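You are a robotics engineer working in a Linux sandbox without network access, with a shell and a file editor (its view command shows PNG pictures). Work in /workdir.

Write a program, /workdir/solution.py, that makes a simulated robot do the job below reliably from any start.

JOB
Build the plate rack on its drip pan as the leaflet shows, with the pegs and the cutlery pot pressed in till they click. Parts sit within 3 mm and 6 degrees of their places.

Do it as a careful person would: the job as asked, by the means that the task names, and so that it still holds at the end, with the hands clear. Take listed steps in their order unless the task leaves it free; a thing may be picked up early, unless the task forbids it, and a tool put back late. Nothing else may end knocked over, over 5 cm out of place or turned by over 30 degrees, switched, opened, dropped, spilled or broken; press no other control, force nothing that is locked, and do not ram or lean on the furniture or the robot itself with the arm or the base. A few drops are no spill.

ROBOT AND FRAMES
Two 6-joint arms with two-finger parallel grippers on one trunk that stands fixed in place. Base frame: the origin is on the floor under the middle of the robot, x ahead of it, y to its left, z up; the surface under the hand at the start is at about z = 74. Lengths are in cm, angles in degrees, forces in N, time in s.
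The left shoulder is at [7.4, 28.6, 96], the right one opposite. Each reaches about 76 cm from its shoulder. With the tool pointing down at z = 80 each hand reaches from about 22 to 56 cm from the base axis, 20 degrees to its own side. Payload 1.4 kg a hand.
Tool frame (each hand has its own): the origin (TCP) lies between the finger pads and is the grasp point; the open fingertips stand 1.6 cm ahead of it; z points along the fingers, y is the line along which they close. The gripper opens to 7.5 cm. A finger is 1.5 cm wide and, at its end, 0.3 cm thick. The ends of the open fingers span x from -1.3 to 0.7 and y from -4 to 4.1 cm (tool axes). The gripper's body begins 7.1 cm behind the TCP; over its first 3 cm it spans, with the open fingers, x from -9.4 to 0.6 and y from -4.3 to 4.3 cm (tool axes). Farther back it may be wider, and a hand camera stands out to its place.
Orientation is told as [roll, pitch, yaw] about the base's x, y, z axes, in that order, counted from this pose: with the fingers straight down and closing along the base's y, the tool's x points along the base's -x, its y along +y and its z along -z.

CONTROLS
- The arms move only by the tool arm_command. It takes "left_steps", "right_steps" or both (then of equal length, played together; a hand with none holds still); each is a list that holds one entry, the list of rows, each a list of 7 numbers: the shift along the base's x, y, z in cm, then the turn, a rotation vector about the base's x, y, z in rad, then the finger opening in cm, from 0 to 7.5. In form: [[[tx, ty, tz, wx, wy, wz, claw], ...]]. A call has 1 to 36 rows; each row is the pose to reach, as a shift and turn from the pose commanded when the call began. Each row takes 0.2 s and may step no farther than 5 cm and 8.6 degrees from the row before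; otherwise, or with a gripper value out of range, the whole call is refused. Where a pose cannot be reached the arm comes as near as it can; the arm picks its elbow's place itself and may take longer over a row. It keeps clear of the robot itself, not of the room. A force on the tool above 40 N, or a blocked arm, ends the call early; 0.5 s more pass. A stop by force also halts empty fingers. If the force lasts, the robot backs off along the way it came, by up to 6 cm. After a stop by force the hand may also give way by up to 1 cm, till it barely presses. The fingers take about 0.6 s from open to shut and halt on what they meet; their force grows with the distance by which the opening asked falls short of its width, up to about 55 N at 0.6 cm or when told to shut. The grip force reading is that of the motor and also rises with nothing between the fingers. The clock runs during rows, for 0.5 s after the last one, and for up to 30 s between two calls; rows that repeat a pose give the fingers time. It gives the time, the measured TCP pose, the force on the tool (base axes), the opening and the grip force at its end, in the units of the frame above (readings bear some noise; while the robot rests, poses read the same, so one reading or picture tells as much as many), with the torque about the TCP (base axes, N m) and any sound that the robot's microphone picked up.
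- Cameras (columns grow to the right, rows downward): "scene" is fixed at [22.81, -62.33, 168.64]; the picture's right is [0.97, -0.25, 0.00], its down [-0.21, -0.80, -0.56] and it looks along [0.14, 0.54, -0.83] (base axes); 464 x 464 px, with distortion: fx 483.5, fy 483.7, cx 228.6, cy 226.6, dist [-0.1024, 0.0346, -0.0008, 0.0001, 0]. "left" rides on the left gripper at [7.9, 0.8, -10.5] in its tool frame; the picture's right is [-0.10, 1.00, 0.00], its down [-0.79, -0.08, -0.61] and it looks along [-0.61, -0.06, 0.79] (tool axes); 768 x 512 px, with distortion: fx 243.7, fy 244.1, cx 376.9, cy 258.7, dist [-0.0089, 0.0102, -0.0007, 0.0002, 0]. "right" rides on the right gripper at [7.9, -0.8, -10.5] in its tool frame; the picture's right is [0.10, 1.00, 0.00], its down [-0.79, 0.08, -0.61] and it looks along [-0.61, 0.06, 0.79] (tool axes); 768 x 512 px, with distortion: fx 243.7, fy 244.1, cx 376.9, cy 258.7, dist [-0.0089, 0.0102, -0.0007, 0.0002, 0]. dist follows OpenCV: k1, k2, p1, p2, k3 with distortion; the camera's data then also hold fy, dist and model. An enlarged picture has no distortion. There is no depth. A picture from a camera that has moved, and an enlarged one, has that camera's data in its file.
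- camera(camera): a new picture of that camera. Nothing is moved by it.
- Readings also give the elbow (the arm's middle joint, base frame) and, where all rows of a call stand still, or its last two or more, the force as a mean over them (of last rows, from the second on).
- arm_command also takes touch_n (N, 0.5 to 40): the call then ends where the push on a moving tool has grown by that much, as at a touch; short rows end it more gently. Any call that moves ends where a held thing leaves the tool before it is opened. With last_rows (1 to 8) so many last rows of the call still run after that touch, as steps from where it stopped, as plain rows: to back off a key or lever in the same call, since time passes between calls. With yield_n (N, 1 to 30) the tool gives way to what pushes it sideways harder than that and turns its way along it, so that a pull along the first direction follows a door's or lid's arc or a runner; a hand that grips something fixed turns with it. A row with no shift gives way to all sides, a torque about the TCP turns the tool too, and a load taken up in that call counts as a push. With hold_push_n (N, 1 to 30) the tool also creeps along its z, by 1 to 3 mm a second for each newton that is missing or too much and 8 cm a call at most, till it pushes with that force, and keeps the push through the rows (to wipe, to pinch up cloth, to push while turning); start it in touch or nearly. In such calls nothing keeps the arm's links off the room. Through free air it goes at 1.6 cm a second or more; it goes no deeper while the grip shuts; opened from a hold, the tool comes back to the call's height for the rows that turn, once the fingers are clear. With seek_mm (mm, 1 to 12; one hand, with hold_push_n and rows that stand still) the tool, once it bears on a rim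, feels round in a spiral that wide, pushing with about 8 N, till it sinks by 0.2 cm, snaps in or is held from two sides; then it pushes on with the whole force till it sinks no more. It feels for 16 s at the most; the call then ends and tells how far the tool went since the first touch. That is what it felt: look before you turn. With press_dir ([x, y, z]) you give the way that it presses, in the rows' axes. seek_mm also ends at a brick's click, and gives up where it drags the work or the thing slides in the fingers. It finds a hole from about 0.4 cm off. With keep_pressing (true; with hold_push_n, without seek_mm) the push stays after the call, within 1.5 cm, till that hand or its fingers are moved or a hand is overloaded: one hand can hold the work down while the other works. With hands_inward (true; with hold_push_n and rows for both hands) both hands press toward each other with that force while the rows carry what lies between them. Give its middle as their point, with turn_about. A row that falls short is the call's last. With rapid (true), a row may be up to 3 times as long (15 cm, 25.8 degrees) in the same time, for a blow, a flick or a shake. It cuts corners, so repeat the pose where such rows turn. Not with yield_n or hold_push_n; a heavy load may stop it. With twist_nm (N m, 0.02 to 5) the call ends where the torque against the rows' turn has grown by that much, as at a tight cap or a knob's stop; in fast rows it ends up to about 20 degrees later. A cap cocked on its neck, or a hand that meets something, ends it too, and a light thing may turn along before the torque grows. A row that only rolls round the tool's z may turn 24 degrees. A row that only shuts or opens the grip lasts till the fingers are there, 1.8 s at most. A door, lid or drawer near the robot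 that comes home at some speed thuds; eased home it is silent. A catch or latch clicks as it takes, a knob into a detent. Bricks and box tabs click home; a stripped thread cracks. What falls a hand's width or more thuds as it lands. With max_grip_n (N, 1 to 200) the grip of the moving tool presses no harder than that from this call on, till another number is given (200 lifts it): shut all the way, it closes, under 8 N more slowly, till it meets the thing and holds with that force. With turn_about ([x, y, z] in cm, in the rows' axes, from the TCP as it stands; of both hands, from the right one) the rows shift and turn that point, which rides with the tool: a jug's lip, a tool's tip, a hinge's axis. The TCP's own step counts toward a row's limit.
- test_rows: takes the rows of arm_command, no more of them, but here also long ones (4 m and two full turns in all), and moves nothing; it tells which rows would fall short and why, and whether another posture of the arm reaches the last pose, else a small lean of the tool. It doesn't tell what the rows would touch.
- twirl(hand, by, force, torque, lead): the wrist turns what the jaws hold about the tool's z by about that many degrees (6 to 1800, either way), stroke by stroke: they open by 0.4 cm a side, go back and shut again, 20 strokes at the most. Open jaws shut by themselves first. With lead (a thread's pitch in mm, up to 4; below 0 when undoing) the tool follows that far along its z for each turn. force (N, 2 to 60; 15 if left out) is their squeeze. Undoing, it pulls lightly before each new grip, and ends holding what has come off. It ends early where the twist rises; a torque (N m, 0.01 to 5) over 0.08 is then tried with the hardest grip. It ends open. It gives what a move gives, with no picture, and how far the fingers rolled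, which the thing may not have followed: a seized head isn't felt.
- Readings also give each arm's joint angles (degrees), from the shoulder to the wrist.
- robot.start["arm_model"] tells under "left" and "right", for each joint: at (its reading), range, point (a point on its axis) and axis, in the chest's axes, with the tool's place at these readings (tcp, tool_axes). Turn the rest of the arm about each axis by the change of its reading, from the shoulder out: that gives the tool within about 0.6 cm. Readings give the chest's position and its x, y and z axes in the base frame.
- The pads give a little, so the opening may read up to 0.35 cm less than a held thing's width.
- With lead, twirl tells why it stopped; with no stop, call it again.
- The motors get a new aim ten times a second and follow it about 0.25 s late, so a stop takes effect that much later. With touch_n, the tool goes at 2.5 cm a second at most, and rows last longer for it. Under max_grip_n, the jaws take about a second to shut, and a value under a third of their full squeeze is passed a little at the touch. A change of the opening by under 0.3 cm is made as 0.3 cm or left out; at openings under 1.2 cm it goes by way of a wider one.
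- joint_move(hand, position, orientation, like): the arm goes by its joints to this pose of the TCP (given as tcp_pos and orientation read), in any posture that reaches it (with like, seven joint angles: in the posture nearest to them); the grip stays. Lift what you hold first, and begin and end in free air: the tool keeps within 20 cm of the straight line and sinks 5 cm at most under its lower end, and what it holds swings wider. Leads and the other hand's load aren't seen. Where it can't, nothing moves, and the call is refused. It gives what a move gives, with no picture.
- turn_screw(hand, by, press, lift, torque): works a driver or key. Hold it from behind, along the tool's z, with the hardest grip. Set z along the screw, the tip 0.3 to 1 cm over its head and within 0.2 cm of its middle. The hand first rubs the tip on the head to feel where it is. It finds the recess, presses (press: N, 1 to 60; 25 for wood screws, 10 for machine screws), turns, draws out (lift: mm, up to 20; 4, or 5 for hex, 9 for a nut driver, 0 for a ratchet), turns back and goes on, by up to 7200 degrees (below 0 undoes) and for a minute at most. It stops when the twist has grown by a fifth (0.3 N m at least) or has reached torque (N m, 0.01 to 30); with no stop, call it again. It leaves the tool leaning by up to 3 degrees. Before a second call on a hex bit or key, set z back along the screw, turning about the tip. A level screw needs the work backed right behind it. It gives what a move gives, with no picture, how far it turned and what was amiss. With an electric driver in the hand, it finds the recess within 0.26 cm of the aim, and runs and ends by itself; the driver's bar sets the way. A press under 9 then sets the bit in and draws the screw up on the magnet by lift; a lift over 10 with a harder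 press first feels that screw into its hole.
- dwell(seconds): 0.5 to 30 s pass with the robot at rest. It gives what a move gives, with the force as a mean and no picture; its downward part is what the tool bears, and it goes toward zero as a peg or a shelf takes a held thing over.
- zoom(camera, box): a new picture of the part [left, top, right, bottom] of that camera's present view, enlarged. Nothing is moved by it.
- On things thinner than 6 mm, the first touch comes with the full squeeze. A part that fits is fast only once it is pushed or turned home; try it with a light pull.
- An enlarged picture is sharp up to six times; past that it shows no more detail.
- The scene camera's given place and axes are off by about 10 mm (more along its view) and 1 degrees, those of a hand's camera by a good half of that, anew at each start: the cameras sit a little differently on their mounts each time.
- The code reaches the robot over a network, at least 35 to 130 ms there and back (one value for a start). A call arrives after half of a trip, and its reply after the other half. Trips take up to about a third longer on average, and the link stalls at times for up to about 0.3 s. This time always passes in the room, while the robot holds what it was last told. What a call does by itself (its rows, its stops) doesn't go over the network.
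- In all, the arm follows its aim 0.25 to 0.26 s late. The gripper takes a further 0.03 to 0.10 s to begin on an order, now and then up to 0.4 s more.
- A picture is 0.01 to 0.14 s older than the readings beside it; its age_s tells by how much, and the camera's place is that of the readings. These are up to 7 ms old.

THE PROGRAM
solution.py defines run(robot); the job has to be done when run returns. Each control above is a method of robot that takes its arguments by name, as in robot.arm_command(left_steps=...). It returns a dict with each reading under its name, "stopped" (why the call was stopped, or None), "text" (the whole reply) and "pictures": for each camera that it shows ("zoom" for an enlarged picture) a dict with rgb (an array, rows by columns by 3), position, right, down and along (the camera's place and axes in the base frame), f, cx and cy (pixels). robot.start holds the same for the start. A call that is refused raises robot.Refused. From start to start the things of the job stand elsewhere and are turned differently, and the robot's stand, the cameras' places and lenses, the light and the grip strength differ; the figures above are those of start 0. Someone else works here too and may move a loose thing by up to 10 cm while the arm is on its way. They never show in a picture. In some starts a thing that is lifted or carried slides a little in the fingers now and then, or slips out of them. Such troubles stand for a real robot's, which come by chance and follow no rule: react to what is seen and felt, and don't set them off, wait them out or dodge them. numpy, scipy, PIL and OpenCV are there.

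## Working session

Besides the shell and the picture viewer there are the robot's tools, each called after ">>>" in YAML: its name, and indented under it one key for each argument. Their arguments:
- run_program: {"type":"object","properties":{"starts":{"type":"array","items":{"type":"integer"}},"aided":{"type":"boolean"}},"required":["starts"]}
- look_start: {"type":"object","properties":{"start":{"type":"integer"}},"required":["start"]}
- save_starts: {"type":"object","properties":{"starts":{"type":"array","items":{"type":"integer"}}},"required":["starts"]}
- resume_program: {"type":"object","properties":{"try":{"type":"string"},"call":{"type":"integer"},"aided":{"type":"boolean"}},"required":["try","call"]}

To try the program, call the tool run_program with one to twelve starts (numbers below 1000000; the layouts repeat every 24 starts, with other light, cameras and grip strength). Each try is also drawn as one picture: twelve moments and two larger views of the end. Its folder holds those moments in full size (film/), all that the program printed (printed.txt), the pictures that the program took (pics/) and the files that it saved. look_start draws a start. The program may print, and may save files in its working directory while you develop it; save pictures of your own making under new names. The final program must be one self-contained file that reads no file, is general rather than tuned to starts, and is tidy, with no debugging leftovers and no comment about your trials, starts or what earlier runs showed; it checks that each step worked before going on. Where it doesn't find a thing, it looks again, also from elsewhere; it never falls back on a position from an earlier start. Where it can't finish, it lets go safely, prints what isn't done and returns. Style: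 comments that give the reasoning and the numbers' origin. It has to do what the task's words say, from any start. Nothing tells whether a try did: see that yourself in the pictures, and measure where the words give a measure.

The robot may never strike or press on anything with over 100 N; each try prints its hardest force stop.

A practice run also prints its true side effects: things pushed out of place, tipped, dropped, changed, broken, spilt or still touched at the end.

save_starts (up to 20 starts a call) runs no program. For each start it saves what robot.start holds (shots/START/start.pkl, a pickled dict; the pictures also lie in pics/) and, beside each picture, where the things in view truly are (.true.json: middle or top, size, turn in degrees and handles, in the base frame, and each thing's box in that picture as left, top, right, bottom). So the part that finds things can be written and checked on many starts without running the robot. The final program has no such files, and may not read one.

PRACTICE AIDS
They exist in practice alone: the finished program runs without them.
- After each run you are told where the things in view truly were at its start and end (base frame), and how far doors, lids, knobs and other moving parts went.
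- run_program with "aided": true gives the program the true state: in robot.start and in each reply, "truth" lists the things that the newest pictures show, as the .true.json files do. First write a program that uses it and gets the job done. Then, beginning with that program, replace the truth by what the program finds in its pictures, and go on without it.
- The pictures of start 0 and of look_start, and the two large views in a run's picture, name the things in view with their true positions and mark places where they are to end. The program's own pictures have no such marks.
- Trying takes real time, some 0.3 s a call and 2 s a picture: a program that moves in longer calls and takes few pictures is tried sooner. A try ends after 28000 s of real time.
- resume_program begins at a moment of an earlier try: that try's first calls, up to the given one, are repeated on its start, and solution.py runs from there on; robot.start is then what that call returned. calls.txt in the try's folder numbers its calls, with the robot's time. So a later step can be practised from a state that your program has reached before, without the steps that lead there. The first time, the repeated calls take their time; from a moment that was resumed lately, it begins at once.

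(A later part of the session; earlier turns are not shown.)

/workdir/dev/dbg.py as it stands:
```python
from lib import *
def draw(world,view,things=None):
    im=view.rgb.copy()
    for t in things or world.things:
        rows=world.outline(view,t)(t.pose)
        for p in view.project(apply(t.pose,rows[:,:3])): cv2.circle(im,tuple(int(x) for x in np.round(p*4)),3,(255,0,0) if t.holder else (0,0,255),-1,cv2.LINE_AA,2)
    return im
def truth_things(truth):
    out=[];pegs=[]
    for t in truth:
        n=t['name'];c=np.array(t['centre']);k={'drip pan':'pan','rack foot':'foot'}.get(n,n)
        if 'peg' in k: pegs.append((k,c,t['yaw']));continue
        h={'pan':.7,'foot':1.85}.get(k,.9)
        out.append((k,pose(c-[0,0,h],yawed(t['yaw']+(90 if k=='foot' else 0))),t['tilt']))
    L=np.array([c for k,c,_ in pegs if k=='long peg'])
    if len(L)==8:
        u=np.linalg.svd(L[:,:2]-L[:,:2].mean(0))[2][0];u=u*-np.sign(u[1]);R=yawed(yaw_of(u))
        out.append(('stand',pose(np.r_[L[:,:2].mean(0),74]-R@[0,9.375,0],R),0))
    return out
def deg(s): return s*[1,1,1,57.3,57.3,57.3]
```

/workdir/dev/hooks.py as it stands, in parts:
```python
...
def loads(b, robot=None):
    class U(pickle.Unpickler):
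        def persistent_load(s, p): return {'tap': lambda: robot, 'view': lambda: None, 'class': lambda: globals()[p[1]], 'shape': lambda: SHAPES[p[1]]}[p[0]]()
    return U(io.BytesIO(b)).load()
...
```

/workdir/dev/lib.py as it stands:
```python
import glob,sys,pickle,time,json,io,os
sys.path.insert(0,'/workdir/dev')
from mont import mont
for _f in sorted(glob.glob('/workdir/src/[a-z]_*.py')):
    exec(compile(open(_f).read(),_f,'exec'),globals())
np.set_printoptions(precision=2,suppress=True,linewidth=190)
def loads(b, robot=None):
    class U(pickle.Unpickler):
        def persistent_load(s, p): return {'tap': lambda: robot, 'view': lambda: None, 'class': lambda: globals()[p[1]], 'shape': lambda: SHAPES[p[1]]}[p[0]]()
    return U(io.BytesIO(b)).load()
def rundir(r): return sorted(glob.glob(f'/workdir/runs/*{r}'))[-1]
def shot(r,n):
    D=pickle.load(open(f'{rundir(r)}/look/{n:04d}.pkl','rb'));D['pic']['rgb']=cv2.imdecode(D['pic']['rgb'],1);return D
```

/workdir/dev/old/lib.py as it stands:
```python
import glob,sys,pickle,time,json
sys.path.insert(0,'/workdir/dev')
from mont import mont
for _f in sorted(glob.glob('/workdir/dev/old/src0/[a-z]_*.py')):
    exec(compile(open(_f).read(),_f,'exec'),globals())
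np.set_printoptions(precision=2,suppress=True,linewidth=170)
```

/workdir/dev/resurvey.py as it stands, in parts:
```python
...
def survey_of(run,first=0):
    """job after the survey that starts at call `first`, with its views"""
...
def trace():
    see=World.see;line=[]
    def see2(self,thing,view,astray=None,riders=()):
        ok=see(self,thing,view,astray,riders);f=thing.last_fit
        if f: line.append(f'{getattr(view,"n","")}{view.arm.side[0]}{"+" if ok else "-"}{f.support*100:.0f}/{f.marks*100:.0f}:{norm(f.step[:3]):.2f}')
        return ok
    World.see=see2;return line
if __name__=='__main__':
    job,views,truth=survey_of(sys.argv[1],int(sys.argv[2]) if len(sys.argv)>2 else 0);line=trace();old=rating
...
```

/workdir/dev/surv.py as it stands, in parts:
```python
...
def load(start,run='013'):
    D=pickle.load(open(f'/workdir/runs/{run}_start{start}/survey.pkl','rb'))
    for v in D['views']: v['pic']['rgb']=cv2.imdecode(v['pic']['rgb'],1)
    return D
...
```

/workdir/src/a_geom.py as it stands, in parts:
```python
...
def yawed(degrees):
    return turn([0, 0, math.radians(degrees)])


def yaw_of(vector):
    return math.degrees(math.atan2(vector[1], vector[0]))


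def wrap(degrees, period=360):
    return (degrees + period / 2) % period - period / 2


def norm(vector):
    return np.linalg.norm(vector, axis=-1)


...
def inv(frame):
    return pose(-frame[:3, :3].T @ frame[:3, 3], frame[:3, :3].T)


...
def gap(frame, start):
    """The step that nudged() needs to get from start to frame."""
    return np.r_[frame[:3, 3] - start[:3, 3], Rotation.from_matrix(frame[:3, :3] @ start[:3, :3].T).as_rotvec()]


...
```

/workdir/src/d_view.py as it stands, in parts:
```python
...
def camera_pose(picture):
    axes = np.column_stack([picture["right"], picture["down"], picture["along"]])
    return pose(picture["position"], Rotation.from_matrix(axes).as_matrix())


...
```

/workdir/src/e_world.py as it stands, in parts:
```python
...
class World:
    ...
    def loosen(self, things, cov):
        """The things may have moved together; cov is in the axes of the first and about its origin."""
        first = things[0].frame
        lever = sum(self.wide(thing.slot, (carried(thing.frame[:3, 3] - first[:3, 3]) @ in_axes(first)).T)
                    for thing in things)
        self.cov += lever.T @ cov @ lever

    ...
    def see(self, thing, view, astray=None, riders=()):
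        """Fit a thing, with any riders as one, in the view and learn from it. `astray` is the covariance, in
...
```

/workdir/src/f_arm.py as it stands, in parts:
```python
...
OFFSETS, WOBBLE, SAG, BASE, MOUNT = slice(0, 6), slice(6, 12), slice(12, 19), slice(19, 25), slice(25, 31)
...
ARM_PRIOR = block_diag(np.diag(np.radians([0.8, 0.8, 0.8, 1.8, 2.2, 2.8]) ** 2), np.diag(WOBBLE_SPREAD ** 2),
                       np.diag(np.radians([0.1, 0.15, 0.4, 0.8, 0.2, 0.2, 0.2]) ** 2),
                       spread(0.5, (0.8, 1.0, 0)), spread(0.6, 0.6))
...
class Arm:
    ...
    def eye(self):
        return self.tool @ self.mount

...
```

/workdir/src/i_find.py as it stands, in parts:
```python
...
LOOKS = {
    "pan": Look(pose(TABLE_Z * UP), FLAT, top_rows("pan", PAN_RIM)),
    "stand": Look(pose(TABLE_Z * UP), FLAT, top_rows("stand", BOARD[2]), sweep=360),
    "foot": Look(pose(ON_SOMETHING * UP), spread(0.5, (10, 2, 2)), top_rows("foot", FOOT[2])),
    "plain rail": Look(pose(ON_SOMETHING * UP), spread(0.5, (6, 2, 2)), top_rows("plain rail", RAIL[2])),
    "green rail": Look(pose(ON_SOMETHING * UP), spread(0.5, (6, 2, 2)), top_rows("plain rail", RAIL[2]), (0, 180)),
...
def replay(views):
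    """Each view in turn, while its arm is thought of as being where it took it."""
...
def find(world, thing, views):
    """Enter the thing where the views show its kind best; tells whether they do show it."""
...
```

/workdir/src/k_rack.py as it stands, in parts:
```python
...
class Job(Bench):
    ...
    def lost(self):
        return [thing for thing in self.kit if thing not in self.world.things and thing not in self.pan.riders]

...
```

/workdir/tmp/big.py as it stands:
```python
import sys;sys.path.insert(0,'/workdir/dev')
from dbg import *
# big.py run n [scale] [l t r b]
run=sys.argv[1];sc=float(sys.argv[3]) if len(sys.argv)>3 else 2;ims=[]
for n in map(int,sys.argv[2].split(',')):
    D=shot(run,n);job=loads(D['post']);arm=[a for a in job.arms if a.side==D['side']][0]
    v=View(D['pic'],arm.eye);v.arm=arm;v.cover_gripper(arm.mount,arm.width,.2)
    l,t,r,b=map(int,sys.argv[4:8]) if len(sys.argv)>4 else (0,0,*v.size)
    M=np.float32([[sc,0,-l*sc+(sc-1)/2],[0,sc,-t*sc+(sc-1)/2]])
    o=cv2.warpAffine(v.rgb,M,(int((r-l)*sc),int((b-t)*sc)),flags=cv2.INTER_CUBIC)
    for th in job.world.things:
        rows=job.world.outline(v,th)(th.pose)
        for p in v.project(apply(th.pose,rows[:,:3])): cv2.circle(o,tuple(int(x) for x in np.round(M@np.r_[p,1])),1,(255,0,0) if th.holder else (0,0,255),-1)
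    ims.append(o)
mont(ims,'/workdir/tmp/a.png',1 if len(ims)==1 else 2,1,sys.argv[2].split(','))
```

```bash
cd /workdir && cat > tmp/e.py <<'EOF'
import sys;sys.path.insert(0,'/workdir/dev')
from dbg import *
for r in sys.argv[1:]:
  out={'left':[],'right':[]};ns={'left':[],'right':[]}
  for f in sorted(glob.glob(rundir(r)+'/look/*.pkl'))[:150]:
    D=pickle.load(open(f,'rb'));job=loads(D['pre']);arm=[a for a in job.arms if a.side==D['side']][0]
    out[D['side']].append(deg(gap(inv(arm.read)@camera_pose(D['pic']),arm.given_mount)));ns[D['side']].append(int(f[-8:-4]))
  for s in out: print(r,s,len(out[s]),'mean',np.mean(out[s],0),'sd',np.std(out[s],0))
  if r.endswith('9'):
    for n,o in zip(ns['left'],out['left']): print(n,o)
EOF
python tmp/e.py 016_start9 016_start0 016_start3 016_start5 016_start7 016_start8; cat src/b_kin.py
```

```text
016_start9 left 35 mean [ 0.07  0.01  0.02 -0.03 -0.04 -0.02] sd [0.07 0.02 0.02 0.03 0.03 0.04]
016_start9 right 92 mean [-0.15  0.1   0.02  0.01 -0.03  0.02] sd [0.05 0.04 0.02 0.03 0.04 0.03]
3 [ 0.04  0.02  0.04 -0.01 -0.05 -0.01]
5 [ 0.09  0.05  0.09  0.03 -0.08 -0.07]
7 [ 0.09  0.04 -0.03 -0.07 -0.02 -0.01]
9 [ 0.05  0.06  0.02 -0.05 -0.01  0.01]
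11 [-0.01  0.    0.05  0.02 -0.05  0.  ]
13 [ 0.04 -0.    0.05 -0.06 -0.06 -0.02]
15 [ 0.02 -0.01  0.01 -0.01 -0.03 -0.01]
17 [ 0.02  0.01  0.04 -0.05 -0.01 -0.04]
19 [ 0.06 -0.04  0.05 -0.   -0.03 -0.01]
21 [-0.03 -0.06  0.02 -0.1  -0.02  0.  ]
44 [ 0.03  0.03  0.04  0.   -0.06 -0.04]
47 [ 0.03  0.03  0.03 -0.07 -0.07 -0.03]
50 [-0.    0.03  0.03 -0.06 -0.05  0.04]
52 [ 0.17  0.02  0.02 -0.06 -0.05 -0.01]
53 [ 0.18  0.01  0.05 -0.05 -0.05 -0.03]
55 [ 0.18  0.05 -0.    0.02 -0.05  0.03]
57 [ 0.11  0.02 -0.01  0.01 -0.02 -0.07]
59 [ 0.2   0.01  0.01 -0.03 -0.06 -0.02]
61 [ 0.21  0.02  0.01 -0.03 -0.06 -0.02]
63 [ 0.17  0.03 -0.01 -0.02  0.01 -0.01]
65 [ 0.14  0.    0.01 -0.04 -0.01 -0.02]
69 [ 0.13  0.03  0.   -0.05 -0.02 -0.05]
73 [-0.01 -0.02  0.04  0.01 -0.08 -0.13]
75 [ 0.02  0.02  0.03 -0.07 -0.    0.04]
78 [ 0.    0.   -0.02 -0.06 -0.07 -0.  ]
80 [ 0.15  0.02 -0.01  0.01 -0.02 -0.02]
84 [ 0.14  0.03 -0.    0.   -0.06 -0.03]
88 [-0.    0.02 -0.03 -0.05 -0.05 -0.04]
101 [ 0.    0.    0.02 -0.09 -0.08 -0.02]
103 [-0.03  0.02  0.01 -0.01  0.    0.02]
108 [ 0.01 -0.02  0.04 -0.06 -0.05 -0.04]
110 [ 0.12  0.02  0.01 -0.06 -0.04  0.09]
114 [ 0.13  0.01  0.03  0.   -0.08 -0.03]
118 [ 0.16  0.03  0.02 -0.07 -0.05 -0.04]
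122 [ 0.02  0.02  0.04  0.01 -0.05  0.01]
016_start0 left 75 mean [-0.01 -0.04 -0.02 -0.01  0.02  0.07] sd [0.03 0.06 0.02 0.05 0.07 0.04]
016_start0 right 59 mean [ 0.05  0.02 -0.03  0.08 -0.01 -0.03] sd [0.06 0.03 0.03 0.04 0.07 0.03]
016_start3 left 60 mean [-0.02 -0.    0.02  0.06 -0.03 -0.  ] sd [0.05 0.03 0.02 0.05 0.04 0.04]
016_start3 right 90 mean [ 0.07 -0.08  0.06 -0.06 -0.03  0.09] sd [0.04 0.04 0.02 0.04 0.04 0.03]
016_start5 left 70 mean [-0.02  0.02 -0.02  0.    0.02 -0.02] sd [0.03 0.03 0.02 0.04 0.05 0.04]
016_start5 right 80 mean [ 0.03 -0.07  0.02 -0.06 -0.02 -0.05] sd [0.05 0.07 0.03 0.04 0.06 0.05]
016_start7 left 124 mean [ 0.08  0.05 -0.03  0.02  0.05 -0.02] sd [0.05 0.05 0.02 0.03 0.04 0.04]
016_start7 right 26 mean [-0.02 -0.02 -0.02  0.06 -0.02  0.05] sd [0.06 0.07 0.04 0.06 0.03 0.04]
016_start8 left 95 mean [-0.02  0.    0.    0.02  0.03 -0.04] sd [0.04 0.02 0.02 0.04 0.03 0.03]
016_start8 right 55 mean [ 0.02 -0.06  0.05  0.02  0.03 -0.08] sd [0.02 0.05 0.03 0.04 0.04 0.03]


# ---------------------------------------------------------------------------------------------
# Arm kinematics
# ---------------------------------------------------------------------------------------------

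class Linkage:
    """One arm in closed form, sized from robot.start["arm_model"]. Its methods also take stacks.

    Joint vectors (rad) are alike for both arms: azimuth, shoulder, elbow, wrist pitch, wrist
    swing and roll, the last two being zero with the camera on the robot's side of the hand."""

    def __init__(self, model, chest):
        point = np.array(model["point"]) + chest
        axis = np.array(model["axis"])
        tcp, tool_z = np.array(model["tcp"]) + chest, -axis[6] * np.sign(axis[6][2])
        self.base = np.r_[point[0][:2], point[1][2]]
        self.offset = norm(point[1] - self.base)
        self.upper, self.fore = norm(point[3] - point[1]), norm(point[4] - point[3])
        wrist = point[5] + axis[5] * ((point[4] - point[5]) @ axis[5])
        self.neck = norm(wrist - point[4])
        self.length = (tcp - wrist) @ tool_z
        self.crank = norm(tcp - wrist - self.length * tool_z)
        self.kink = math.radians(model["at"][3] - angle_between(point[3] - point[1], point[4] - point[3]))
        self.limits = np.radians(np.delete(model["range"], 2, axis=0))
        self.limits[0] = np.sort(self.limits[0] * axis[0][2])
        self.limits[2, 0] = max(self.limits[2, 0], self.kink + 0.15)  # a straight elbow is no use
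        self.limits[4] -= math.pi / 2

    def chain(self, q):
        """The tool's pose, and a point on and the direction of each joint's axis."""
        q = np.moveaxis(q, -1, 0)[..., None]
        out = np.cos(q[0]) * [1, 0, 0] + np.sin(q[0]) * [0, 1, 0]
        side = np.cos(q[0]) * [0, 1, 0] - np.sin(q[0]) * [1, 0, 0]

        def along(angle):
            return out * np.sin(angle) + UP * np.cos(angle)

        shoulder = self.base + self.offset * out
        elbow = shoulder + self.upper * along(q[1])
        pitch = elbow + self.fore * along(q[1] + q[2] - self.kink)
        neck, hinge = along(q[1] + q[2] + q[3]), along(q[1] + q[2] + q[3] - math.pi / 2)
        wrist = pitch + self.neck * neck
        z = neck * np.cos(q[4]) + side * np.sin(q[4])
        unrolled = side * np.cos(q[4]) - neck * np.sin(q[4])
        x = -hinge * np.cos(q[5]) + unrolled * np.sin(q[5])
        y = unrolled * np.cos(q[5]) + hinge * np.sin(q[5])
        tool = np.tile(np.eye(4), z.shape[:-1] + (1, 1))
        tool[..., :3, :] = np.stack([x, y, z, wrist + self.length * z + self.crank * x], -1)
        return (tool, np.stack([self.base + 0 * z, shoulder, elbow, pitch, wrist, wrist], -2),
                np.stack([UP + 0 * z, side, side, side, hinge, z], -2))

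    def joints(self, tool):
        """The joint vector with the elbow up that gives this pose; the elbow is straight if none does."""
        x, y, z, tcp = np.moveaxis(tool[..., :3, :], -1, 0)
        wrist = tcp - self.length * z - self.crank * x - self.base
        out = unit(wrist * [1, 1, 0])
        neck = np.arctan2((z * out).sum(-1), z[..., 2]) % math.tau
        swing = np.arcsin(np.clip(out[..., 0] * z[..., 1] - out[..., 1] * z[..., 0], -1, 1))
        far = norm(wrist[..., :2]) - self.offset - self.neck * np.sin(neck)
        high = wrist[..., 2] - self.neck * np.cos(neck)
        bend = np.arccos(np.clip((far ** 2 + high ** 2 - self.upper ** 2 - self.fore ** 2)
                                 / (2 * self.upper * self.fore), -1, 1))
        shoulder = np.arctan2(far, high) - np.arctan2(self.fore * np.sin(bend), self.upper + self.fore * np.cos(bend))
        hinge = UP * np.sin(neck)[..., None] - out * np.cos(neck)[..., None]
        roll = np.arctan2((y * hinge).sum(-1), -(x * hinge).sum(-1))
        elbow = bend + self.kink
        return np.stack([np.arctan2(out[..., 1], out[..., 0]), shoulder, elbow, neck - shoulder - elbow, swing, roll], -1)

    def slack(self, q):
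        """Degrees to the nearest joint limit."""
        return np.degrees(np.minimum(q - self.limits[:, 0], self.limits[:, 1] - q).min(-1))

    def jacobian(self, q):
        """The tool's step for a turn of each joint."""
        tool, points, axes = self.chain(q)
        return np.c_[np.cross(axes, tool[:3, 3] - points), axes].T

    def weight_torques(self, q):
        """N m on each joint, from rough masses (kg): only their run over the postures matters."""
        tool, points, axes = self.chain(q)
        roll_axis = points[..., 5, :] + 5.5 * tool[..., :3, 2]
        loads = [(1.0, points[..., 1:3, :].mean(-2), 1), (0.5, points[..., 2, :], 1),
                 (0.7, points[..., 2:4, :].mean(-2), 2), (0.35, points[..., 3, :], 2), (0.5, points[..., 4, :], 3),
                 (0.95, roll_axis + 0.6 * tool[..., :3, 0], 5)]
        return sum((np.cross(at[..., None, :] - points, -0.0981 * mass * UP) * axes).sum(-1) * (np.arange(6) <= last)
                   for mass, at, last in loads)
```

```bash
cd /workdir && cat > tmp/e.py <<'EOF'
import sys;sys.path.insert(0,'/workdir/dev')
from dbg import *
np.set_printoptions(precision=3)
for r in sys.argv[1:]:
  out={'left':[],'right':[]}
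  for f in sorted(glob.glob(rundir(r)+'/look/*.pkl'))[:200]:
    D=pickle.load(open(f,'rb'));job=loads(D['pre']);arm=[a for a in job.arms if a.side==D['side']][0]
    out[D['side']].append((int(f[-8:-4]),arm.read,camera_pose(D['pic']),arm.given_mount,D['pic']['age_s']))
  for s,O in out.items():
    d=np.array([gap(c,rd@m) for n,rd,c,m,a in O]);A=np.array([np.c_[np.eye(3),rd[:3,:3]] for n,rd,c,m,a in O]).reshape(-1,6)
    x=np.linalg.lstsq(A,d[:,:3].ravel(),rcond=1e-2)[0];res=(d[:,:3].ravel()-A@x).reshape(-1,3)
    y=np.linalg.lstsq(A,d[:,3:].ravel()*57.3,rcond=1e-2)[0];res2=(d[:,3:].ravel()*57.3-A@y).reshape(-1,3)
    print(r,s,len(O),x,'res',res.std(0),'| rot',y,res2.std(0))
    if r.endswith('7') and s=='left':
        for o,a,b in list(zip(O,d,res))[10:60]: print(o[0],o[1][:3,3],deg(a),b,o[4])
EOF
python tmp/e.py 016_start9 016_start0 016_start3 016_start5 016_start7 016_start8
```

```text
016_start9 left 35 [ 0.078  0.049 -0.057  0.078 -0.045 -0.036] res [0.018 0.022 0.023] | rot [ 0.003  0.001 -0.056 -0.04  -0.045 -0.072] [0.032 0.028 0.035]
016_start9 right 92 [-0.132  0.063  0.019 -0.124 -0.038  0.024] res [0.016 0.017 0.017] | rot [ 0.009 -0.005 -0.012  0.001 -0.024  0.013] [0.031 0.033 0.034]
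016_start0 left 75 [-0.069  0.032 -0.037 -0.067 -0.04  -0.048] res [0.021 0.018 0.018] | rot [ 0.071 -0.035  0.088  0.06   0.026  0.147] [0.036 0.039 0.034]
016_start0 right 59 [ 0.024 -0.137 -0.008  0.002  0.128 -0.016] res [0.016 0.019 0.02 ] | rot [ 0.057 -0.034 -0.052  0.084  0.042 -0.087] [0.044 0.058 0.027]
016_start3 left 84 [-0.064 -0.058 -0.03  -0.05   0.059  0.   ] res [0.014 0.017 0.019] | rot [ 0.06   0.046  0.057  0.093 -0.081  0.046] [0.032 0.033 0.031]
016_start3 right 116 [ 0.145 -0.029 -0.016  0.144  0.021 -0.005] res [0.017 0.018 0.019] | rot [ 0.064  0.044  0.059  0.036 -0.026  0.094] [0.028 0.03  0.035]
016_start5 left 70 [ 0.013 -0.065 -0.009 -0.006  0.074 -0.03 ] res [0.019 0.023 0.017] | rot [-0.06  -0.021  0.025 -0.038  0.047  0.018] [0.037 0.042 0.044]
016_start5 right 80 [ 0.084  0.096 -0.01   0.112 -0.12  -0.01 ] res [0.023 0.014 0.019] | rot [-0.039 -0.033 -0.001 -0.093 -0.002 -0.038] [0.048 0.047 0.043]
016_start7 left 147 [ 0.092  0.012 -0.032  0.089 -0.015 -0.058] res [0.017 0.017 0.017] | rot [ 0.032  0.002  0.008  0.031  0.029 -0.014] [0.031 0.036 0.037]
42 [45.54 56.97 82.79] [ 0.007  0.011  0.001 -0.014  0.092  0.03 ] [ 0.013 -0.014 -0.007] 0.016
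45 [47.45 56.35 76.51] [-0.007  0.039  0.042  0.011  0.01   0.003] [-0.001  0.012  0.035] 0.035
49 [47.25 56.41 78.87] [-0.025  0.032  0.021 -0.003 -0.017 -0.017] [-0.019  0.006  0.013] 0.045
51 [37.31  7.13 83.94] [ 0.106  0.127 -0.014  0.036  0.048  0.01 ] [ 0.023  0.017 -0.023] 0.036
53 [37.68  6.64 77.87] [ 0.097  0.095  0.03   0.079  0.038 -0.007] [ 0.012 -0.016  0.024] 0.035
55 [37.49  6.66 77.57] [0.103 0.115 0.005 0.033 0.008 0.028] [ 0.018  0.003 -0.002] 0.026
57 [37.46  6.63 77.57] [ 0.089  0.121  0.035  0.117 -0.024  0.102] [0.004 0.009 0.028] 0.028
59 [37.46  6.64 77.57] [0.099 0.111 0.015 0.085 0.011 0.062] [ 0.014 -0.001  0.008] 0.033
61 [37.59  6.59 77.73] [ 0.09   0.106 -0.009  0.064  0.038  0.052] [ 0.005 -0.006 -0.015] 0.025
63 [37.58  6.61 77.71] [ 0.107  0.103 -0.009  0.085  0.063 -0.039] [ 0.023 -0.009 -0.015] 0.036
67 [37.48  6.79 76.79] [ 0.104  0.114 -0.011  0.075  0.064  0.023] [ 0.019  0.003 -0.019] 0.024
69 [37.5   6.87 78.02] [ 0.119  0.1   -0.003  0.057  0.055 -0.008] [ 0.034 -0.011 -0.011] 0.018
71 [37.54  6.94 77.87] [0.053 0.102 0.022 0.107 0.05  0.065] [-0.032 -0.011  0.02 ] 0.024
73 [37.51  6.64 77.97] [ 0.089  0.081  0.013  0.034 -0.013  0.028] [ 0.004 -0.033  0.012] 0.015
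75 [37.49  6.35 77.92] [ 0.057  0.111 -0.012  0.081  0.062  0.05 ] [-0.029 -0.003 -0.014] 0.03
77 [37.53  6.36 77.8 ] [ 0.086  0.131 -0.005  0.024  0.062  0.047] [ 0.     0.018 -0.008] 0.032
79 [37.44  6.55 77.51] [ 0.042  0.121 -0.01   0.029  0.029  0.037] [-0.044  0.008 -0.014] 0.021
82 [37.51  6.69 76.8 ] [0.073 0.107 0.005 0.037 0.021 0.049] [-0.013 -0.005 -0.   ] 0.023
84 [37.69  6.78 77.77] [0.081 0.139 0.016 0.011 0.046 0.041] [-0.005  0.027  0.01 ] 0.02
86 [37.67  6.76 77.51] [ 0.075  0.126 -0.015  0.026  0.035 -0.037] [-0.01   0.012 -0.017] 0.032
88 [37.78  6.42 77.76] [0.071 0.115 0.004 0.041 0.022 0.017] [-0.015  0.002  0.003] 0.041
90 [37.61  6.46 77.71] [ 0.106  0.133  0.     0.051 -0.02  -0.005] [ 0.02   0.019 -0.001] 0.029
92 [37.61  6.47 77.7 ] [ 0.096  0.133  0.     0.061 -0.003  0.001] [ 0.01   0.019 -0.001] 0.031
94 [37.58  6.59 77.54] [ 0.069  0.112 -0.016  0.012  0.074 -0.036] [-0.017 -0.002 -0.017] 0.039
96 [37.62  6.49 77.12] [ 0.075  0.094 -0.005  0.1    0.022 -0.045] [-0.011 -0.02  -0.005] 0.025
98 [37.76  6.61 77.43] [0.093 0.141 0.015 0.101 0.014 0.016] [0.007 0.027 0.015] 0.015
100 [37.27  6.67 77.67] [ 0.082  0.111 -0.02   0.038 -0.006 -0.006] [-0.005 -0.003 -0.021] 0.039
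102 [37.25  6.61 77.7 ] [ 0.118  0.087 -0.015  0.027  0.049 -0.012] [ 0.032 -0.027 -0.015] 0.022
104 [37.33  6.42 77.82] [0.099 0.109 0.011 0.102 0.036 0.022] [ 0.012 -0.005  0.011] 0.02
106 [37.35  6.5  77.75] [0.08  0.091 0.005 0.046 0.004 0.05 ] [-0.007 -0.023  0.005] 0.035
108 [37.36  6.6  77.13] [ 0.083  0.089 -0.023  0.098  0.057 -0.029] [-0.003 -0.024 -0.024] 0.021
110 [37.49  6.73 77.43] [ 0.064  0.1    0.033  0.072 -0.019  0.005] [-0.023 -0.014  0.032] 0.033
112 [37.42  6.46 77.62] [ 0.103  0.121  0.004  0.042 -0.022 -0.001] [0.017 0.007 0.003] 0.045
114 [37.61  6.27 77.79] [ 0.098  0.092 -0.006  0.08   0.031 -0.012] [ 0.011 -0.022 -0.007] 0.024
116 [37.39  6.38 77.64] [ 0.081  0.12  -0.022  0.073  0.049  0.017] [-0.006  0.006 -0.022] 0.029
118 [37.45  6.32 77.66] [ 0.079  0.128 -0.024  0.012  0.06  -0.034] [-0.008  0.014 -0.024] 0.02
121 [37.57  6.41 76.85] [ 0.096  0.107 -0.018  0.058  0.068  0.027] [ 0.01  -0.007 -0.018] 0.04
123 [37.62  6.56 77.67] [ 0.074  0.11  -0.013  0.066  0.011 -0.026] [-0.012 -0.004 -0.014] 0.043
125 [37.62  6.9  77.64] [0.079 0.111 0.041 0.089 0.016 0.034] [-0.007 -0.004  0.044] 0.032
127 [37.5   6.7  77.74] [ 0.094  0.131 -0.004  0.1    0.073  0.002] [ 0.008  0.016 -0.001] 0.04
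129 [37.66  6.51 77.85] [ 0.087  0.139  0.001  0.123  0.    -0.031] [-0.     0.023  0.005] 0.021
131 [37.49  6.69 77.68] [ 0.062  0.118 -0.001  0.035 -0.002  0.029] [-0.025  0.003  0.003] 0.03
134 [37.52  6.63 76.84] [ 0.093  0.153 -0.007  0.039  0.009 -0.011] [ 0.006  0.038 -0.004] 0.042
136 [37.67  6.71 77.71] [ 0.08   0.106 -0.027  0.049  0.08  -0.057] [-0.007 -0.009 -0.024] 0.022
138 [37.51  6.73 77.68] [0.063 0.11  0.007 0.064 0.026 0.008] [-0.024 -0.006  0.013] 0.037
140 [37.45  6.63 77.69] [ 0.084  0.114 -0.013  0.024  0.023  0.004] [-0.003 -0.002 -0.007] 0.019
142 [37.57  6.52 77.75] [ 0.08   0.122 -0.004  0.078  0.067  0.027] [-0.006  0.006  0.003] 0.031
144 [37.54  6.47 77.78] [ 0.093  0.106 -0.021  0.031  0.03  -0.027] [ 0.006 -0.01  -0.014] 0.043
146 [37.53  6.47 77.78] [ 0.103  0.106 -0.021  0.033  0.033 -0.027] [ 0.016 -0.01  -0.014] 0.044
149 [37.58  6.56 76.82] [0.098 0.111 0.014 0.1   0.024 0.031] [ 0.012 -0.005  0.021] 0.028
016_start7 right 53 [-0.122  0.115 -0.017 -0.113 -0.12  -0.008] res [0.017 0.02  0.02 ] | rot [ 0.031  0.008 -0.011  0.084 -0.026  0.032] [0.038 0.031 0.041]
016_start8 left 95 [-0.044 -0.061 -0.041 -0.051  0.056 -0.038] res [0.018 0.017 0.019] | rot [-0.045 -0.019 -0.057 -0.026  0.056 -0.09 ] [0.031 0.029 0.032]
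016_start8 right 105 [ 0.127 -0.003 -0.011  0.109 -0.016 -0.014] res [0.018 0.019 0.02 ] | rot [-0.022 -0.007 -0.065 -0.034  0.038 -0.121] [0.029 0.035 0.036]
```

```bash
cd /workdir && python tmp/big.py 016_start9 52,53 1.4 220 0 768 512
```

```text
(no output)
```

View /workdir/tmp/a.png

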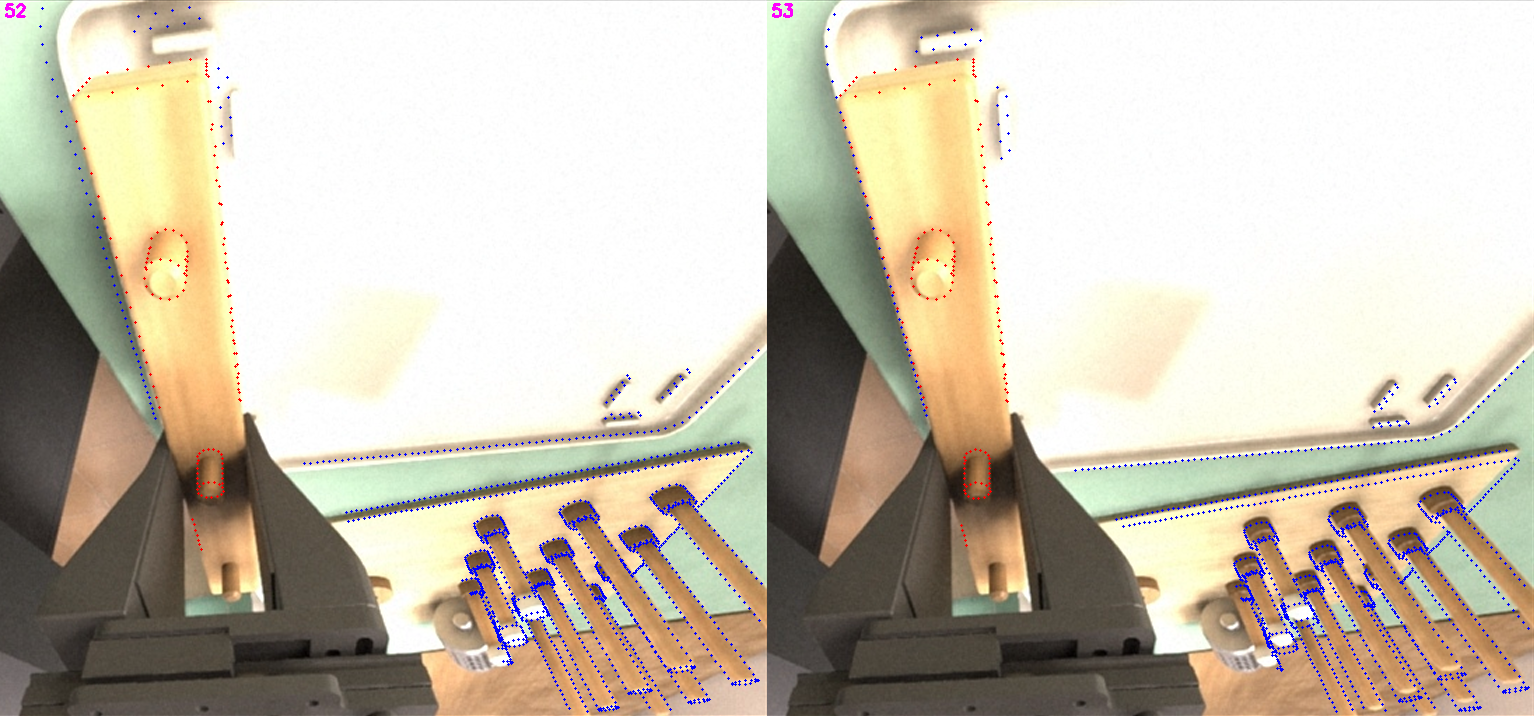

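```bash
cd /workdir && cat > tmp/e.py <<'EOF'
import sys;sys.path.insert(0,'/workdir/dev')
from resurvey import *
def score(job,truth):
    P,Q,N,Y=[],[],[],[]
    for k,T,_ in truth_things(truth):
        c=[t for t in job.world.things if t.kind==k]
        if c:
            t=min(c,key=lambda t:norm(t.frame[:2,3]-T[:2,3]));P.append(t.frame[:3,3]);Q.append(T[:3,3]);N.append(k[:2]);Y.append(wrap(yaw_of(t.frame[:,0])-yaw_of(T[:,0]),180))
    P,Q=np.array(P),np.array(Q);ok=norm(P-Q)<3;p,q=P[:,:2]-P[ok,:2].mean(0),Q[:,:2]-Q[ok,:2].mean(0)
    a=math.atan2((p[ok,0]*q[ok,1]-p[ok,1]*q[ok,0]).sum(),(p[ok]*q[ok]).sum());r=p@yawed(math.degrees(a))[:2,:2].T-q
    return f'shift {(P-Q)[ok].mean(0)[:2]} rot {math.degrees(a):.1f} | '+' '.join(f'{n} {norm(e):.2f}/{z:.1f}/{y+math.degrees(a):.1f}' for n,e,z,y in zip(N,r,(P-Q)[:,2],Y))
def again(job,views,k,line):
    w=job.world
    for arm in job.arms:
        c=k*k*ARM_PRIOR.copy();w.cov[np.ix_(arm.slot,arm.slot)]+=c
    for t in w.things: w.loosen([t],k*k*(LOOKS[t.kind].cov+0))
    del line[:];t0=time.time()
    for v in replay(views):
        for t in w.things: w.see(t,v)
    S=[(l,) for l in line];rej=[l for l in line if '-' in l];sup=np.mean([int(l.replace('-','+').split('+')[1].split('/')[0]) for l in line])
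    print(f'  pass k={k} fits {len(line)} rejected {len(rej)} support {sup:.1f} {time.time()-t0:.0f}s',' '.join(rej)[:150])
if __name__=='__main__':
  line=trace()
  for run in sys.argv[1:]:
    job,views,_=survey_of(run);truth=shot(run,views[0].n)['truth']
    seen={}
    for v in views:
        for t in shot(run,v.n)['truth']: seen[(t['name'],*np.round(t['centre'][:2]))]=t
    truth=list(seen.values())
    for t in job.lost(): find(job.world,t,views)
    print(run,score(job,truth))
    for k in (1,.5,.5,.01):
        again(job,views,k,line);print('    ',score(job,truth))
    for a in job.arms: print(a.side,'off',np.degrees(a.errors[OFFSETS]),'base',deg(a.errors[BASE]),'mount',deg(a.errors[MOUNT]))
EOF
cp tmp/e.py dev/passes.py; (python tmp/e.py 016_start9 016_start0 016_start3 > tmp/o1.txt &  python tmp/e.py 016_start5 016_start7 016_start8 > tmp/o2.txt; wait); cat tmp/o1.txt tmp/o2.txt | cut -c1-220
```

```text
016_start9 shift [ 0.12 -0.44] rot 1.1 | pa 0.30/-0.0/-0.1 fo 0.15/-0.3/-0.1 fo 0.07/0.2/0.9 pl 0.06/0.0/-0.4 pl 0.14/0.2/-0.2 gr 0.50/-0.2/-0.3 st 0.77/0.0/0.6
  pass k=1 fits 84 rejected 19 support 52.1 3s 11l-54/64:1.05 13l-36/22:0.32 13l-28/0:0.58 13l-41/0:0.43 13l-67/50:1.16 13l-28/16:0.23 13l-29/16:0.20 15l-33/44:0.49 15l-32/39:0.90 17l-33/41:0.83 21
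     shift [ 0.12 -0.49] rot 1.2 | pa 0.35/-0.1/-0.5 fo 0.12/1.1/-0.6 fo 0.08/1.0/0.4 pl 0.15/1.1/-0.6 pl 0.21/1.3/-0.5 gr 0.41/1.2/-0.5 st 0.42/0.0/0.4
  pass k=0.5 fits 85 rejected 9 support 54.4 3s 23r-18/18:0.18 25r-18/19:0.03 25r-40/23:0.12 27r-19/22:0.15 27r-28/41:0.16 29r-50/29:0.75 37r-32/20:0.02 39r-16/9:0.06 41r-31/19:0.13
     shift [ 0.03 -0.5 ] rot 1.0 | pa 0.09/0.0/-0.5 fo 0.14/0.2/-0.2 fo 0.05/0.2/0.6 pl 0.09/0.1/-0.4 pl 0.08/0.2/-0.3 gr 0.20/-0.1/-0.3 st 0.10/-0.0/0.3
  pass k=0.5 fits 85 rejected 0 support 60.4 3s 
     shift [ 0.11 -0.6 ] rot 0.9 | pa 0.04/0.0/-0.5 fo 0.15/0.1/-0.2 fo 0.06/0.1/0.6 pl 0.09/-0.1/-0.4 pl 0.04/-0.0/-0.3 gr 0.18/-0.2/-0.2 st 0.11/-0.0/0.2
  pass k=0.01 fits 85 rejected 1 support 60.2 3s 15l-33/38:0.07
     shift [ 0.11 -0.6 ] rot 0.9 | pa 0.04/0.1/-0.5 fo 0.15/0.1/-0.2 fo 0.06/0.1/0.6 pl 0.09/-0.1/-0.4 pl 0.04/-0.0/-0.3 gr 0.18/-0.2/-0.2 st 0.11/-0.1/0.2
left off [-0.78 -1.12  0.79 -3.59 -0.6  -2.81] base [-1.03  0.12  0.22  0.28 -0.26  0.  ] mount [ 0.48  0.51 -1.26  0.33 -0.18  1.  ]
right off [-0.47 -0.07  0.5   1.56 -0.97  1.46] base [ 0.16  0.07  0.03 -0.17 -0.88  0.  ] mount [ 0.47 -0.14 -0.73 -0.43  0.11 -0.34]
016_start0 shift [ 0.29 -0.07] rot 0.0 | pa 0.05/0.0/0.3 fo 0.10/-0.2/0.1 fo 0.04/-0.2/0.0 pl 0.04/-0.1/-0.0 pl 0.05/-0.1/-0.0 gr 0.02/0.1/0.3 st 0.05/-0.0/-0.0
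  pass k=1 fits 93 rejected 20 support 59.0 3s 4l-31/37:0.66 4l-49/20:0.16 12l-25/23:0.31 12l-28/21:0.05 14l-28/39:0.06 14l-46/16:0.12 16l-22/24:0.14 16l-31/30:0.18 20l-26/42:0.10 20l-21/13:0.06 22
     shift [ 0.27 -0.03] rot 0.1 | pa 0.11/0.0/0.4 fo 0.42/-0.3/0.2 fo 0.53/-1.2/0.0 pl 0.16/-0.1/0.0 pl 0.17/-0.1/0.0 gr 0.16/-0.1/0.3 st 0.09/-0.0/0.0
  pass k=0.5 fits 93 rejected 21 support 58.5 3s 4l-25/32:0.10 4l-47/19:0.13 12l-19/42:0.02 12l-26/23:0.05 14l-29/40:0.06 14l-44/16:0.11 16l-22/25:0.12 16l-27/26:0.17 20l-25/42:0.12 20l-20/11:0.02 22
     shift [ 0.27 -0.04] rot 0.1 | pa 0.11/0.0/0.4 fo 0.45/-0.3/0.3 fo 0.52/-1.2/0.0 pl 0.16/-0.1/0.0 pl 0.17/-0.1/0.1 gr 0.16/-0.1/0.3 st 0.09/-0.0/0.0
  pass k=0.5 fits 93 rejected 22 support 58.5 4s 4l-25/32:0.12 4l-47/20:0.12 12l-20/42:0.02 12l-26/23:0.05 14l-28/40:0.06 14l-42/16:0.10 16l-22/26:0.12 16l-28/26:0.17 20l-25/41:0.11 20l-20/12:0.03 22
     shift [ 0.25 -0.03] rot 0.0 | pa 0.11/0.0/0.4 fo 0.45/-0.2/0.3 fo 0.52/-1.2/0.0 pl 0.16/-0.1/0.0 pl 0.17/-0.1/0.1 gr 0.16/-0.1/0.3 st 0.09/-0.0/0.0
  pass k=0.01 fits 93 rejected 21 support 57.9 3s 4l-27/30:0.08 4l-42/22:0.11 12l-20/43:0.01 12l-25/22:0.04 14l-28/40:0.01 14l-37/15:0.07 16l-23/43:0.05 16l-25/24:0.12 20l-26/41:0.02 20l-19/11:0.02 22
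     shift [ 0.25 -0.03] rot 0.0 | pa 0.11/0.0/0.4 fo 0.45/-0.2/0.3 fo 0.52/-1.2/0.0 pl 0.16/-0.0/0.0 pl 0.17/-0.1/0.1 gr 0.16/-0.1/0.3 st 0.09/-0.0/0.0
left off [-0.43 -0.68  0.19 -1.88  1.54  5.47] base [-0.04 -0.75  0.06 -0.07 -0.34  0.  ] mount [-0.5  -0.24  0.06  0.39  0.23 -0.05]
right off [ 1.15  0.06 -0.67 -1.85 -3.38  0.64] base [-0.38  0.41 -0.22 -0.21 -0.62  0.  ] mount [ 0.06 -0.25 -0.9  -0.6  -0.18  0.13]
016_start3 shift [0.51 0.98] rot -0.7 | pa 0.13/0.0/-0.1 fo 0.31/-0.1/-0.1 fo 0.07/-0.2/0.1 pl 0.03/0.0/0.1 pl 0.04/0.1/0.0 gr 0.14/0.3/0.1 st 0.10/-0.0/-0.0
  pass k=1 fits 91 rejected 0 support 65.8 2s 
     shift [0.53 0.96] rot -0.7 | pa 0.04/0.1/0.0 fo 0.28/-0.0/-0.0 fo 0.08/-0.0/0.3 pl 0.05/-0.1/0.2 pl 0.07/-0.1/0.1 gr 0.07/-0.1/-0.0 st 0.05/-0.1/0.1
  pass k=0.5 fits 91 rejected 0 support 66.4 3s 
     shift [0.53 0.96] rot -0.7 | pa 0.05/0.1/-0.0 fo 0.29/0.0/0.0 fo 0.08/-0.0/0.3 pl 0.05/-0.1/0.2 pl 0.07/-0.0/0.2 gr 0.06/-0.0/-0.0 st 0.03/-0.1/0.1
  pass k=0.5 fits 91 rejected 0 support 66.1 3s 
     shift [0.53 0.96] rot -0.7 | pa 0.04/0.1/0.0 fo 0.28/0.0/-0.0 fo 0.08/-0.0/0.3 pl 0.05/-0.1/0.2 pl 0.07/-0.0/0.1 gr 0.07/-0.0/-0.0 st 0.03/-0.1/0.1
  pass k=0.01 fits 91 rejected 0 support 66.2 3s 
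     shift [0.53 0.96] rot -0.7 | pa 0.05/0.1/-0.0 fo 0.28/0.0/0.0 fo 0.08/-0.0/0.3 pl 0.05/-0.0/0.2 pl 0.07/-0.0/0.2 gr 0.07/-0.0/-0.0 st 0.03/-0.1/0.1
left off [ 1.01  0.01 -0.01 -2.38 -1.    2.73] base [-0.16  0.26  0.24  0.23 -0.66  0.  ] mount [-0.28  0.24  0.14  0.17  0.6   0.29]
right off [ 1.02  0.65  0.14 -4.41 -1.22  3.24] base [-0.08  0.44  0.38 -0.15 -0.88  0.  ] mount [-0.26 -0.58 -0.16 -0.33  0.09  0.4 ]
016_start5 shift [-0.38  0.21] rot -0.1 | pa 0.10/0.0/-0.1 fo 0.08/-0.1/0.2 fo 0.03/-0.2/0.1 pl 0.04/-0.2/-0.0 pl 0.02/-0.1/0.0 gr 0.02/-0.1/0.0 st 0.04/-0.0/-0.1
  pass k=1 fits 90 rejected 0 support 70.9 4s 
     shift [-0.37  0.2 ] rot -0.2 | pa 0.02/0.0/-0.1 fo 0.05/0.0/0.1 fo 0.04/-0.0/0.0 pl 0.04/-0.1/-0.0 pl 0.00/-0.1/-0.0 gr 0.02/-0.1/0.0 st 0.05/-0.0/-0.1
  pass k=0.5 fits 90 rejected 1 support 71.1 3s 26r-69/33:0.04
     shift [-0.38  0.2 ] rot -0.2 | pa 0.02/0.0/-0.1 fo 0.03/0.1/0.1 fo 0.04/-0.0/0.0 pl 0.04/-0.1/-0.0 pl 0.01/-0.1/-0.0 gr 0.02/-0.1/0.0 st 0.06/-0.0/-0.1
  pass k=0.5 fits 90 rejected 1 support 71.1 3s 26r-69/33:0.04
     shift [-0.38  0.19] rot -0.2 | pa 0.02/0.0/-0.1 fo 0.03/0.1/0.2 fo 0.04/-0.0/0.0 pl 0.04/-0.1/-0.0 pl 0.01/-0.1/-0.0 gr 0.02/-0.1/0.1 st 0.06/-0.0/-0.1
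  pass k=0.01 fits 90 rejected 0 support 70.9 3s 
     shift [-0.38  0.2 ] rot -0.2 | pa 0.02/0.0/-0.1 fo 0.03/0.1/0.2 fo 0.04/-0.0/0.0 pl 0.04/-0.1/-0.0 pl 0.01/-0.1/-0.0 gr 0.02/-0.1/0.1 st 0.06/-0.0/-0.1
left off [ 0.1  -0.29  0.67 -0.29  0.34 -1.3 ] base [ 0.12  0.24  0.18  0.16 -0.75  0.  ] mount [-0.77 -0.66 -0.1   0.36  0.15 -0.28]
right off [-0.18  0.07  0.34  0.14  1.54  4.52] base [ 0.42 -0.39  0.35 -0.22 -0.57  0.  ] mount [-0.18  0.19 -0.2  -1.21  0.26  0.05]
016_start7 shift [0.76 0.78] rot -0.2 | pa 0.25/-0.0/0.3 fo 34.15/-0.6/-25.5 fo 0.24/-0.2/-0.5 pl 0.06/-0.1/-0.3 pl 0.11/0.1/0.3 gr 0.09/0.1/0.3 st 0.36/0.0/0.6
  pass k=1 fits 76 rejected 7 support 61.5 4s 22r-25/17:0.15 24r-17/30:0.10 28r-32/19:0.30 30r-28/26:0.09 32r-33/24:0.18 36r-24/26:0.11 40r-30/26:0.06
     shift [0.72 0.67] rot -0.4 | pa 0.06/0.0/-0.1 fo 34.05/-0.7/-25.4 fo 0.15/-0.3/-0.4 pl 0.09/-0.2/-0.3 pl 0.10/-0.1/0.2 gr 0.06/-0.2/0.2 st 0.15/-0.0/0.4
  pass k=0.5 fits 76 rejected 7 support 61.3 3s 22r-29/14:0.25 24r-28/21:0.23 28r-32/19:0.20 30r-25/26:0.13 34r-24/24:0.05 36r-29/23:0.09 40r-22/12:0.03
     shift [0.73 0.66] rot -0.4 | pa 0.06/0.1/-0.1 fo 34.05/-0.7/-25.4 fo 0.14/-0.3/-0.4 pl 0.09/-0.2/-0.3 pl 0.10/-0.1/0.2 gr 0.06/-0.1/0.2 st 0.14/-0.1/0.4
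  pass k=0.5 fits 76 rejected 6 support 61.3 2s 22r-31/18:0.17 24r-29/22:0.18 30r-25/21:0.07 34r-25/25:0.02 36r-27/20:0.11 40r-22/13:0.05
     shift [0.73 0.66] rot -0.4 | pa 0.06/0.1/-0.1 fo 34.05/-0.7/-25.4 fo 0.15/-0.3/-0.4 pl 0.09/-0.1/-0.3 pl 0.10/-0.1/0.2 gr 0.05/-0.1/0.2 st 0.13/-0.1/0.4
  pass k=0.01 fits 76 rejected 7 support 61.1 2s 22r-31/21:0.05 24r-27/21:0.06 28r-32/21:0.05 30r-20/23:0.04 34r-24/24:0.03 36r-27/21:0.09 40r-22/13:0.04
     shift [0.73 0.66] rot -0.4 | pa 0.06/0.1/-0.1 fo 34.05/-0.7/-25.4 fo 0.14/-0.3/-0.4 pl 0.09/-0.1/-0.3 pl 0.10/-0.1/0.2 gr 0.06/-0.1/0.2 st 0.13/-0.1/0.4
left off [-0.11 -1.19  0.36 -1.61  2.4   2.54] base [ 0.49 -0.33  0.23  0.23 -0.29  0.  ] mount [ 0.07 -0.38 -0.61  0.36  0.59  0.32]
right off [ 0.45  0.93 -0.06 -2.51 -0.13 -0.69] base [ 0.56  0.54  0.5  -0.28 -1.12  0.  ] mount [ 0.01  0.29  0.7  -0.26  0.16  0.2 ]
016_start8 shift [0.15 0.02] rot 0.1 | pa 0.19/0.0/-0.1 fo 0.05/-0.0/0.1 fo 0.08/-0.0/0.1 pl 0.01/-0.0/0.0 pl 0.02/0.0/0.1 gr 0.05/0.0/0.1 st 0.08/-0.0/0.5
  pass k=1 fits 93 rejected 0 support 65.9 3s 
     shift [ 0.17 -0.  ] rot 0.2 | pa 0.07/0.0/0.1 fo 0.04/-0.0/0.2 fo 0.04/-0.1/0.2 pl 0.02/-0.1/0.1 pl 0.02/-0.1/0.2 gr 0.02/-0.1/0.1 st 0.02/-0.1/0.6
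  pass k=0.5 fits 93 rejected 0 support 66.1 3s 
     shift [0.17 0.01] rot 0.2 | pa 0.03/0.0/0.1 fo 0.04/0.0/0.2 fo 0.04/-0.0/0.2 pl 0.02/-0.1/0.1 pl 0.03/-0.1/0.2 gr 0.03/-0.1/0.1 st 0.02/-0.1/0.6
  pass k=0.5 fits 93 rejected 1 support 65.8 2s 17l-60/33:0.09
     shift [ 0.17 -0.01] rot 0.3 | pa 0.06/0.0/0.1 fo 0.04/-0.0/0.2 fo 0.04/-0.1/0.2 pl 0.02/-0.1/0.1 pl 0.02/-0.1/0.2 gr 0.02/-0.1/0.1 st 0.02/-0.1/0.6
  pass k=0.01 fits 93 rejected 1 support 65.9 2s 17l-60/32:0.06
     shift [ 0.17 -0.  ] rot 0.3 | pa 0.04/0.0/0.1 fo 0.04/0.0/0.2 fo 0.04/-0.0/0.2 pl 0.02/-0.1/0.1 pl 0.02/-0.1/0.2 gr 0.02/-0.1/0.1 st 0.01/-0.1/0.6
left off [-0.64 -0.39  0.43 -2.19  1.75  2.58] base [ 0.05 -0.06  0.46 -0.08 -0.74  0.  ] mount [-0.    0.16  0.51  0.19  0.51 -0.49]
right off [ 0.15  0.54 -0.53 -0.7  -1.   -0.45] base [-0.13  0.49  0.35 -0.1  -0.6   0.  ] mount [-0.92  0.12  0.95 -0.4   0.38  0.1 ]
```

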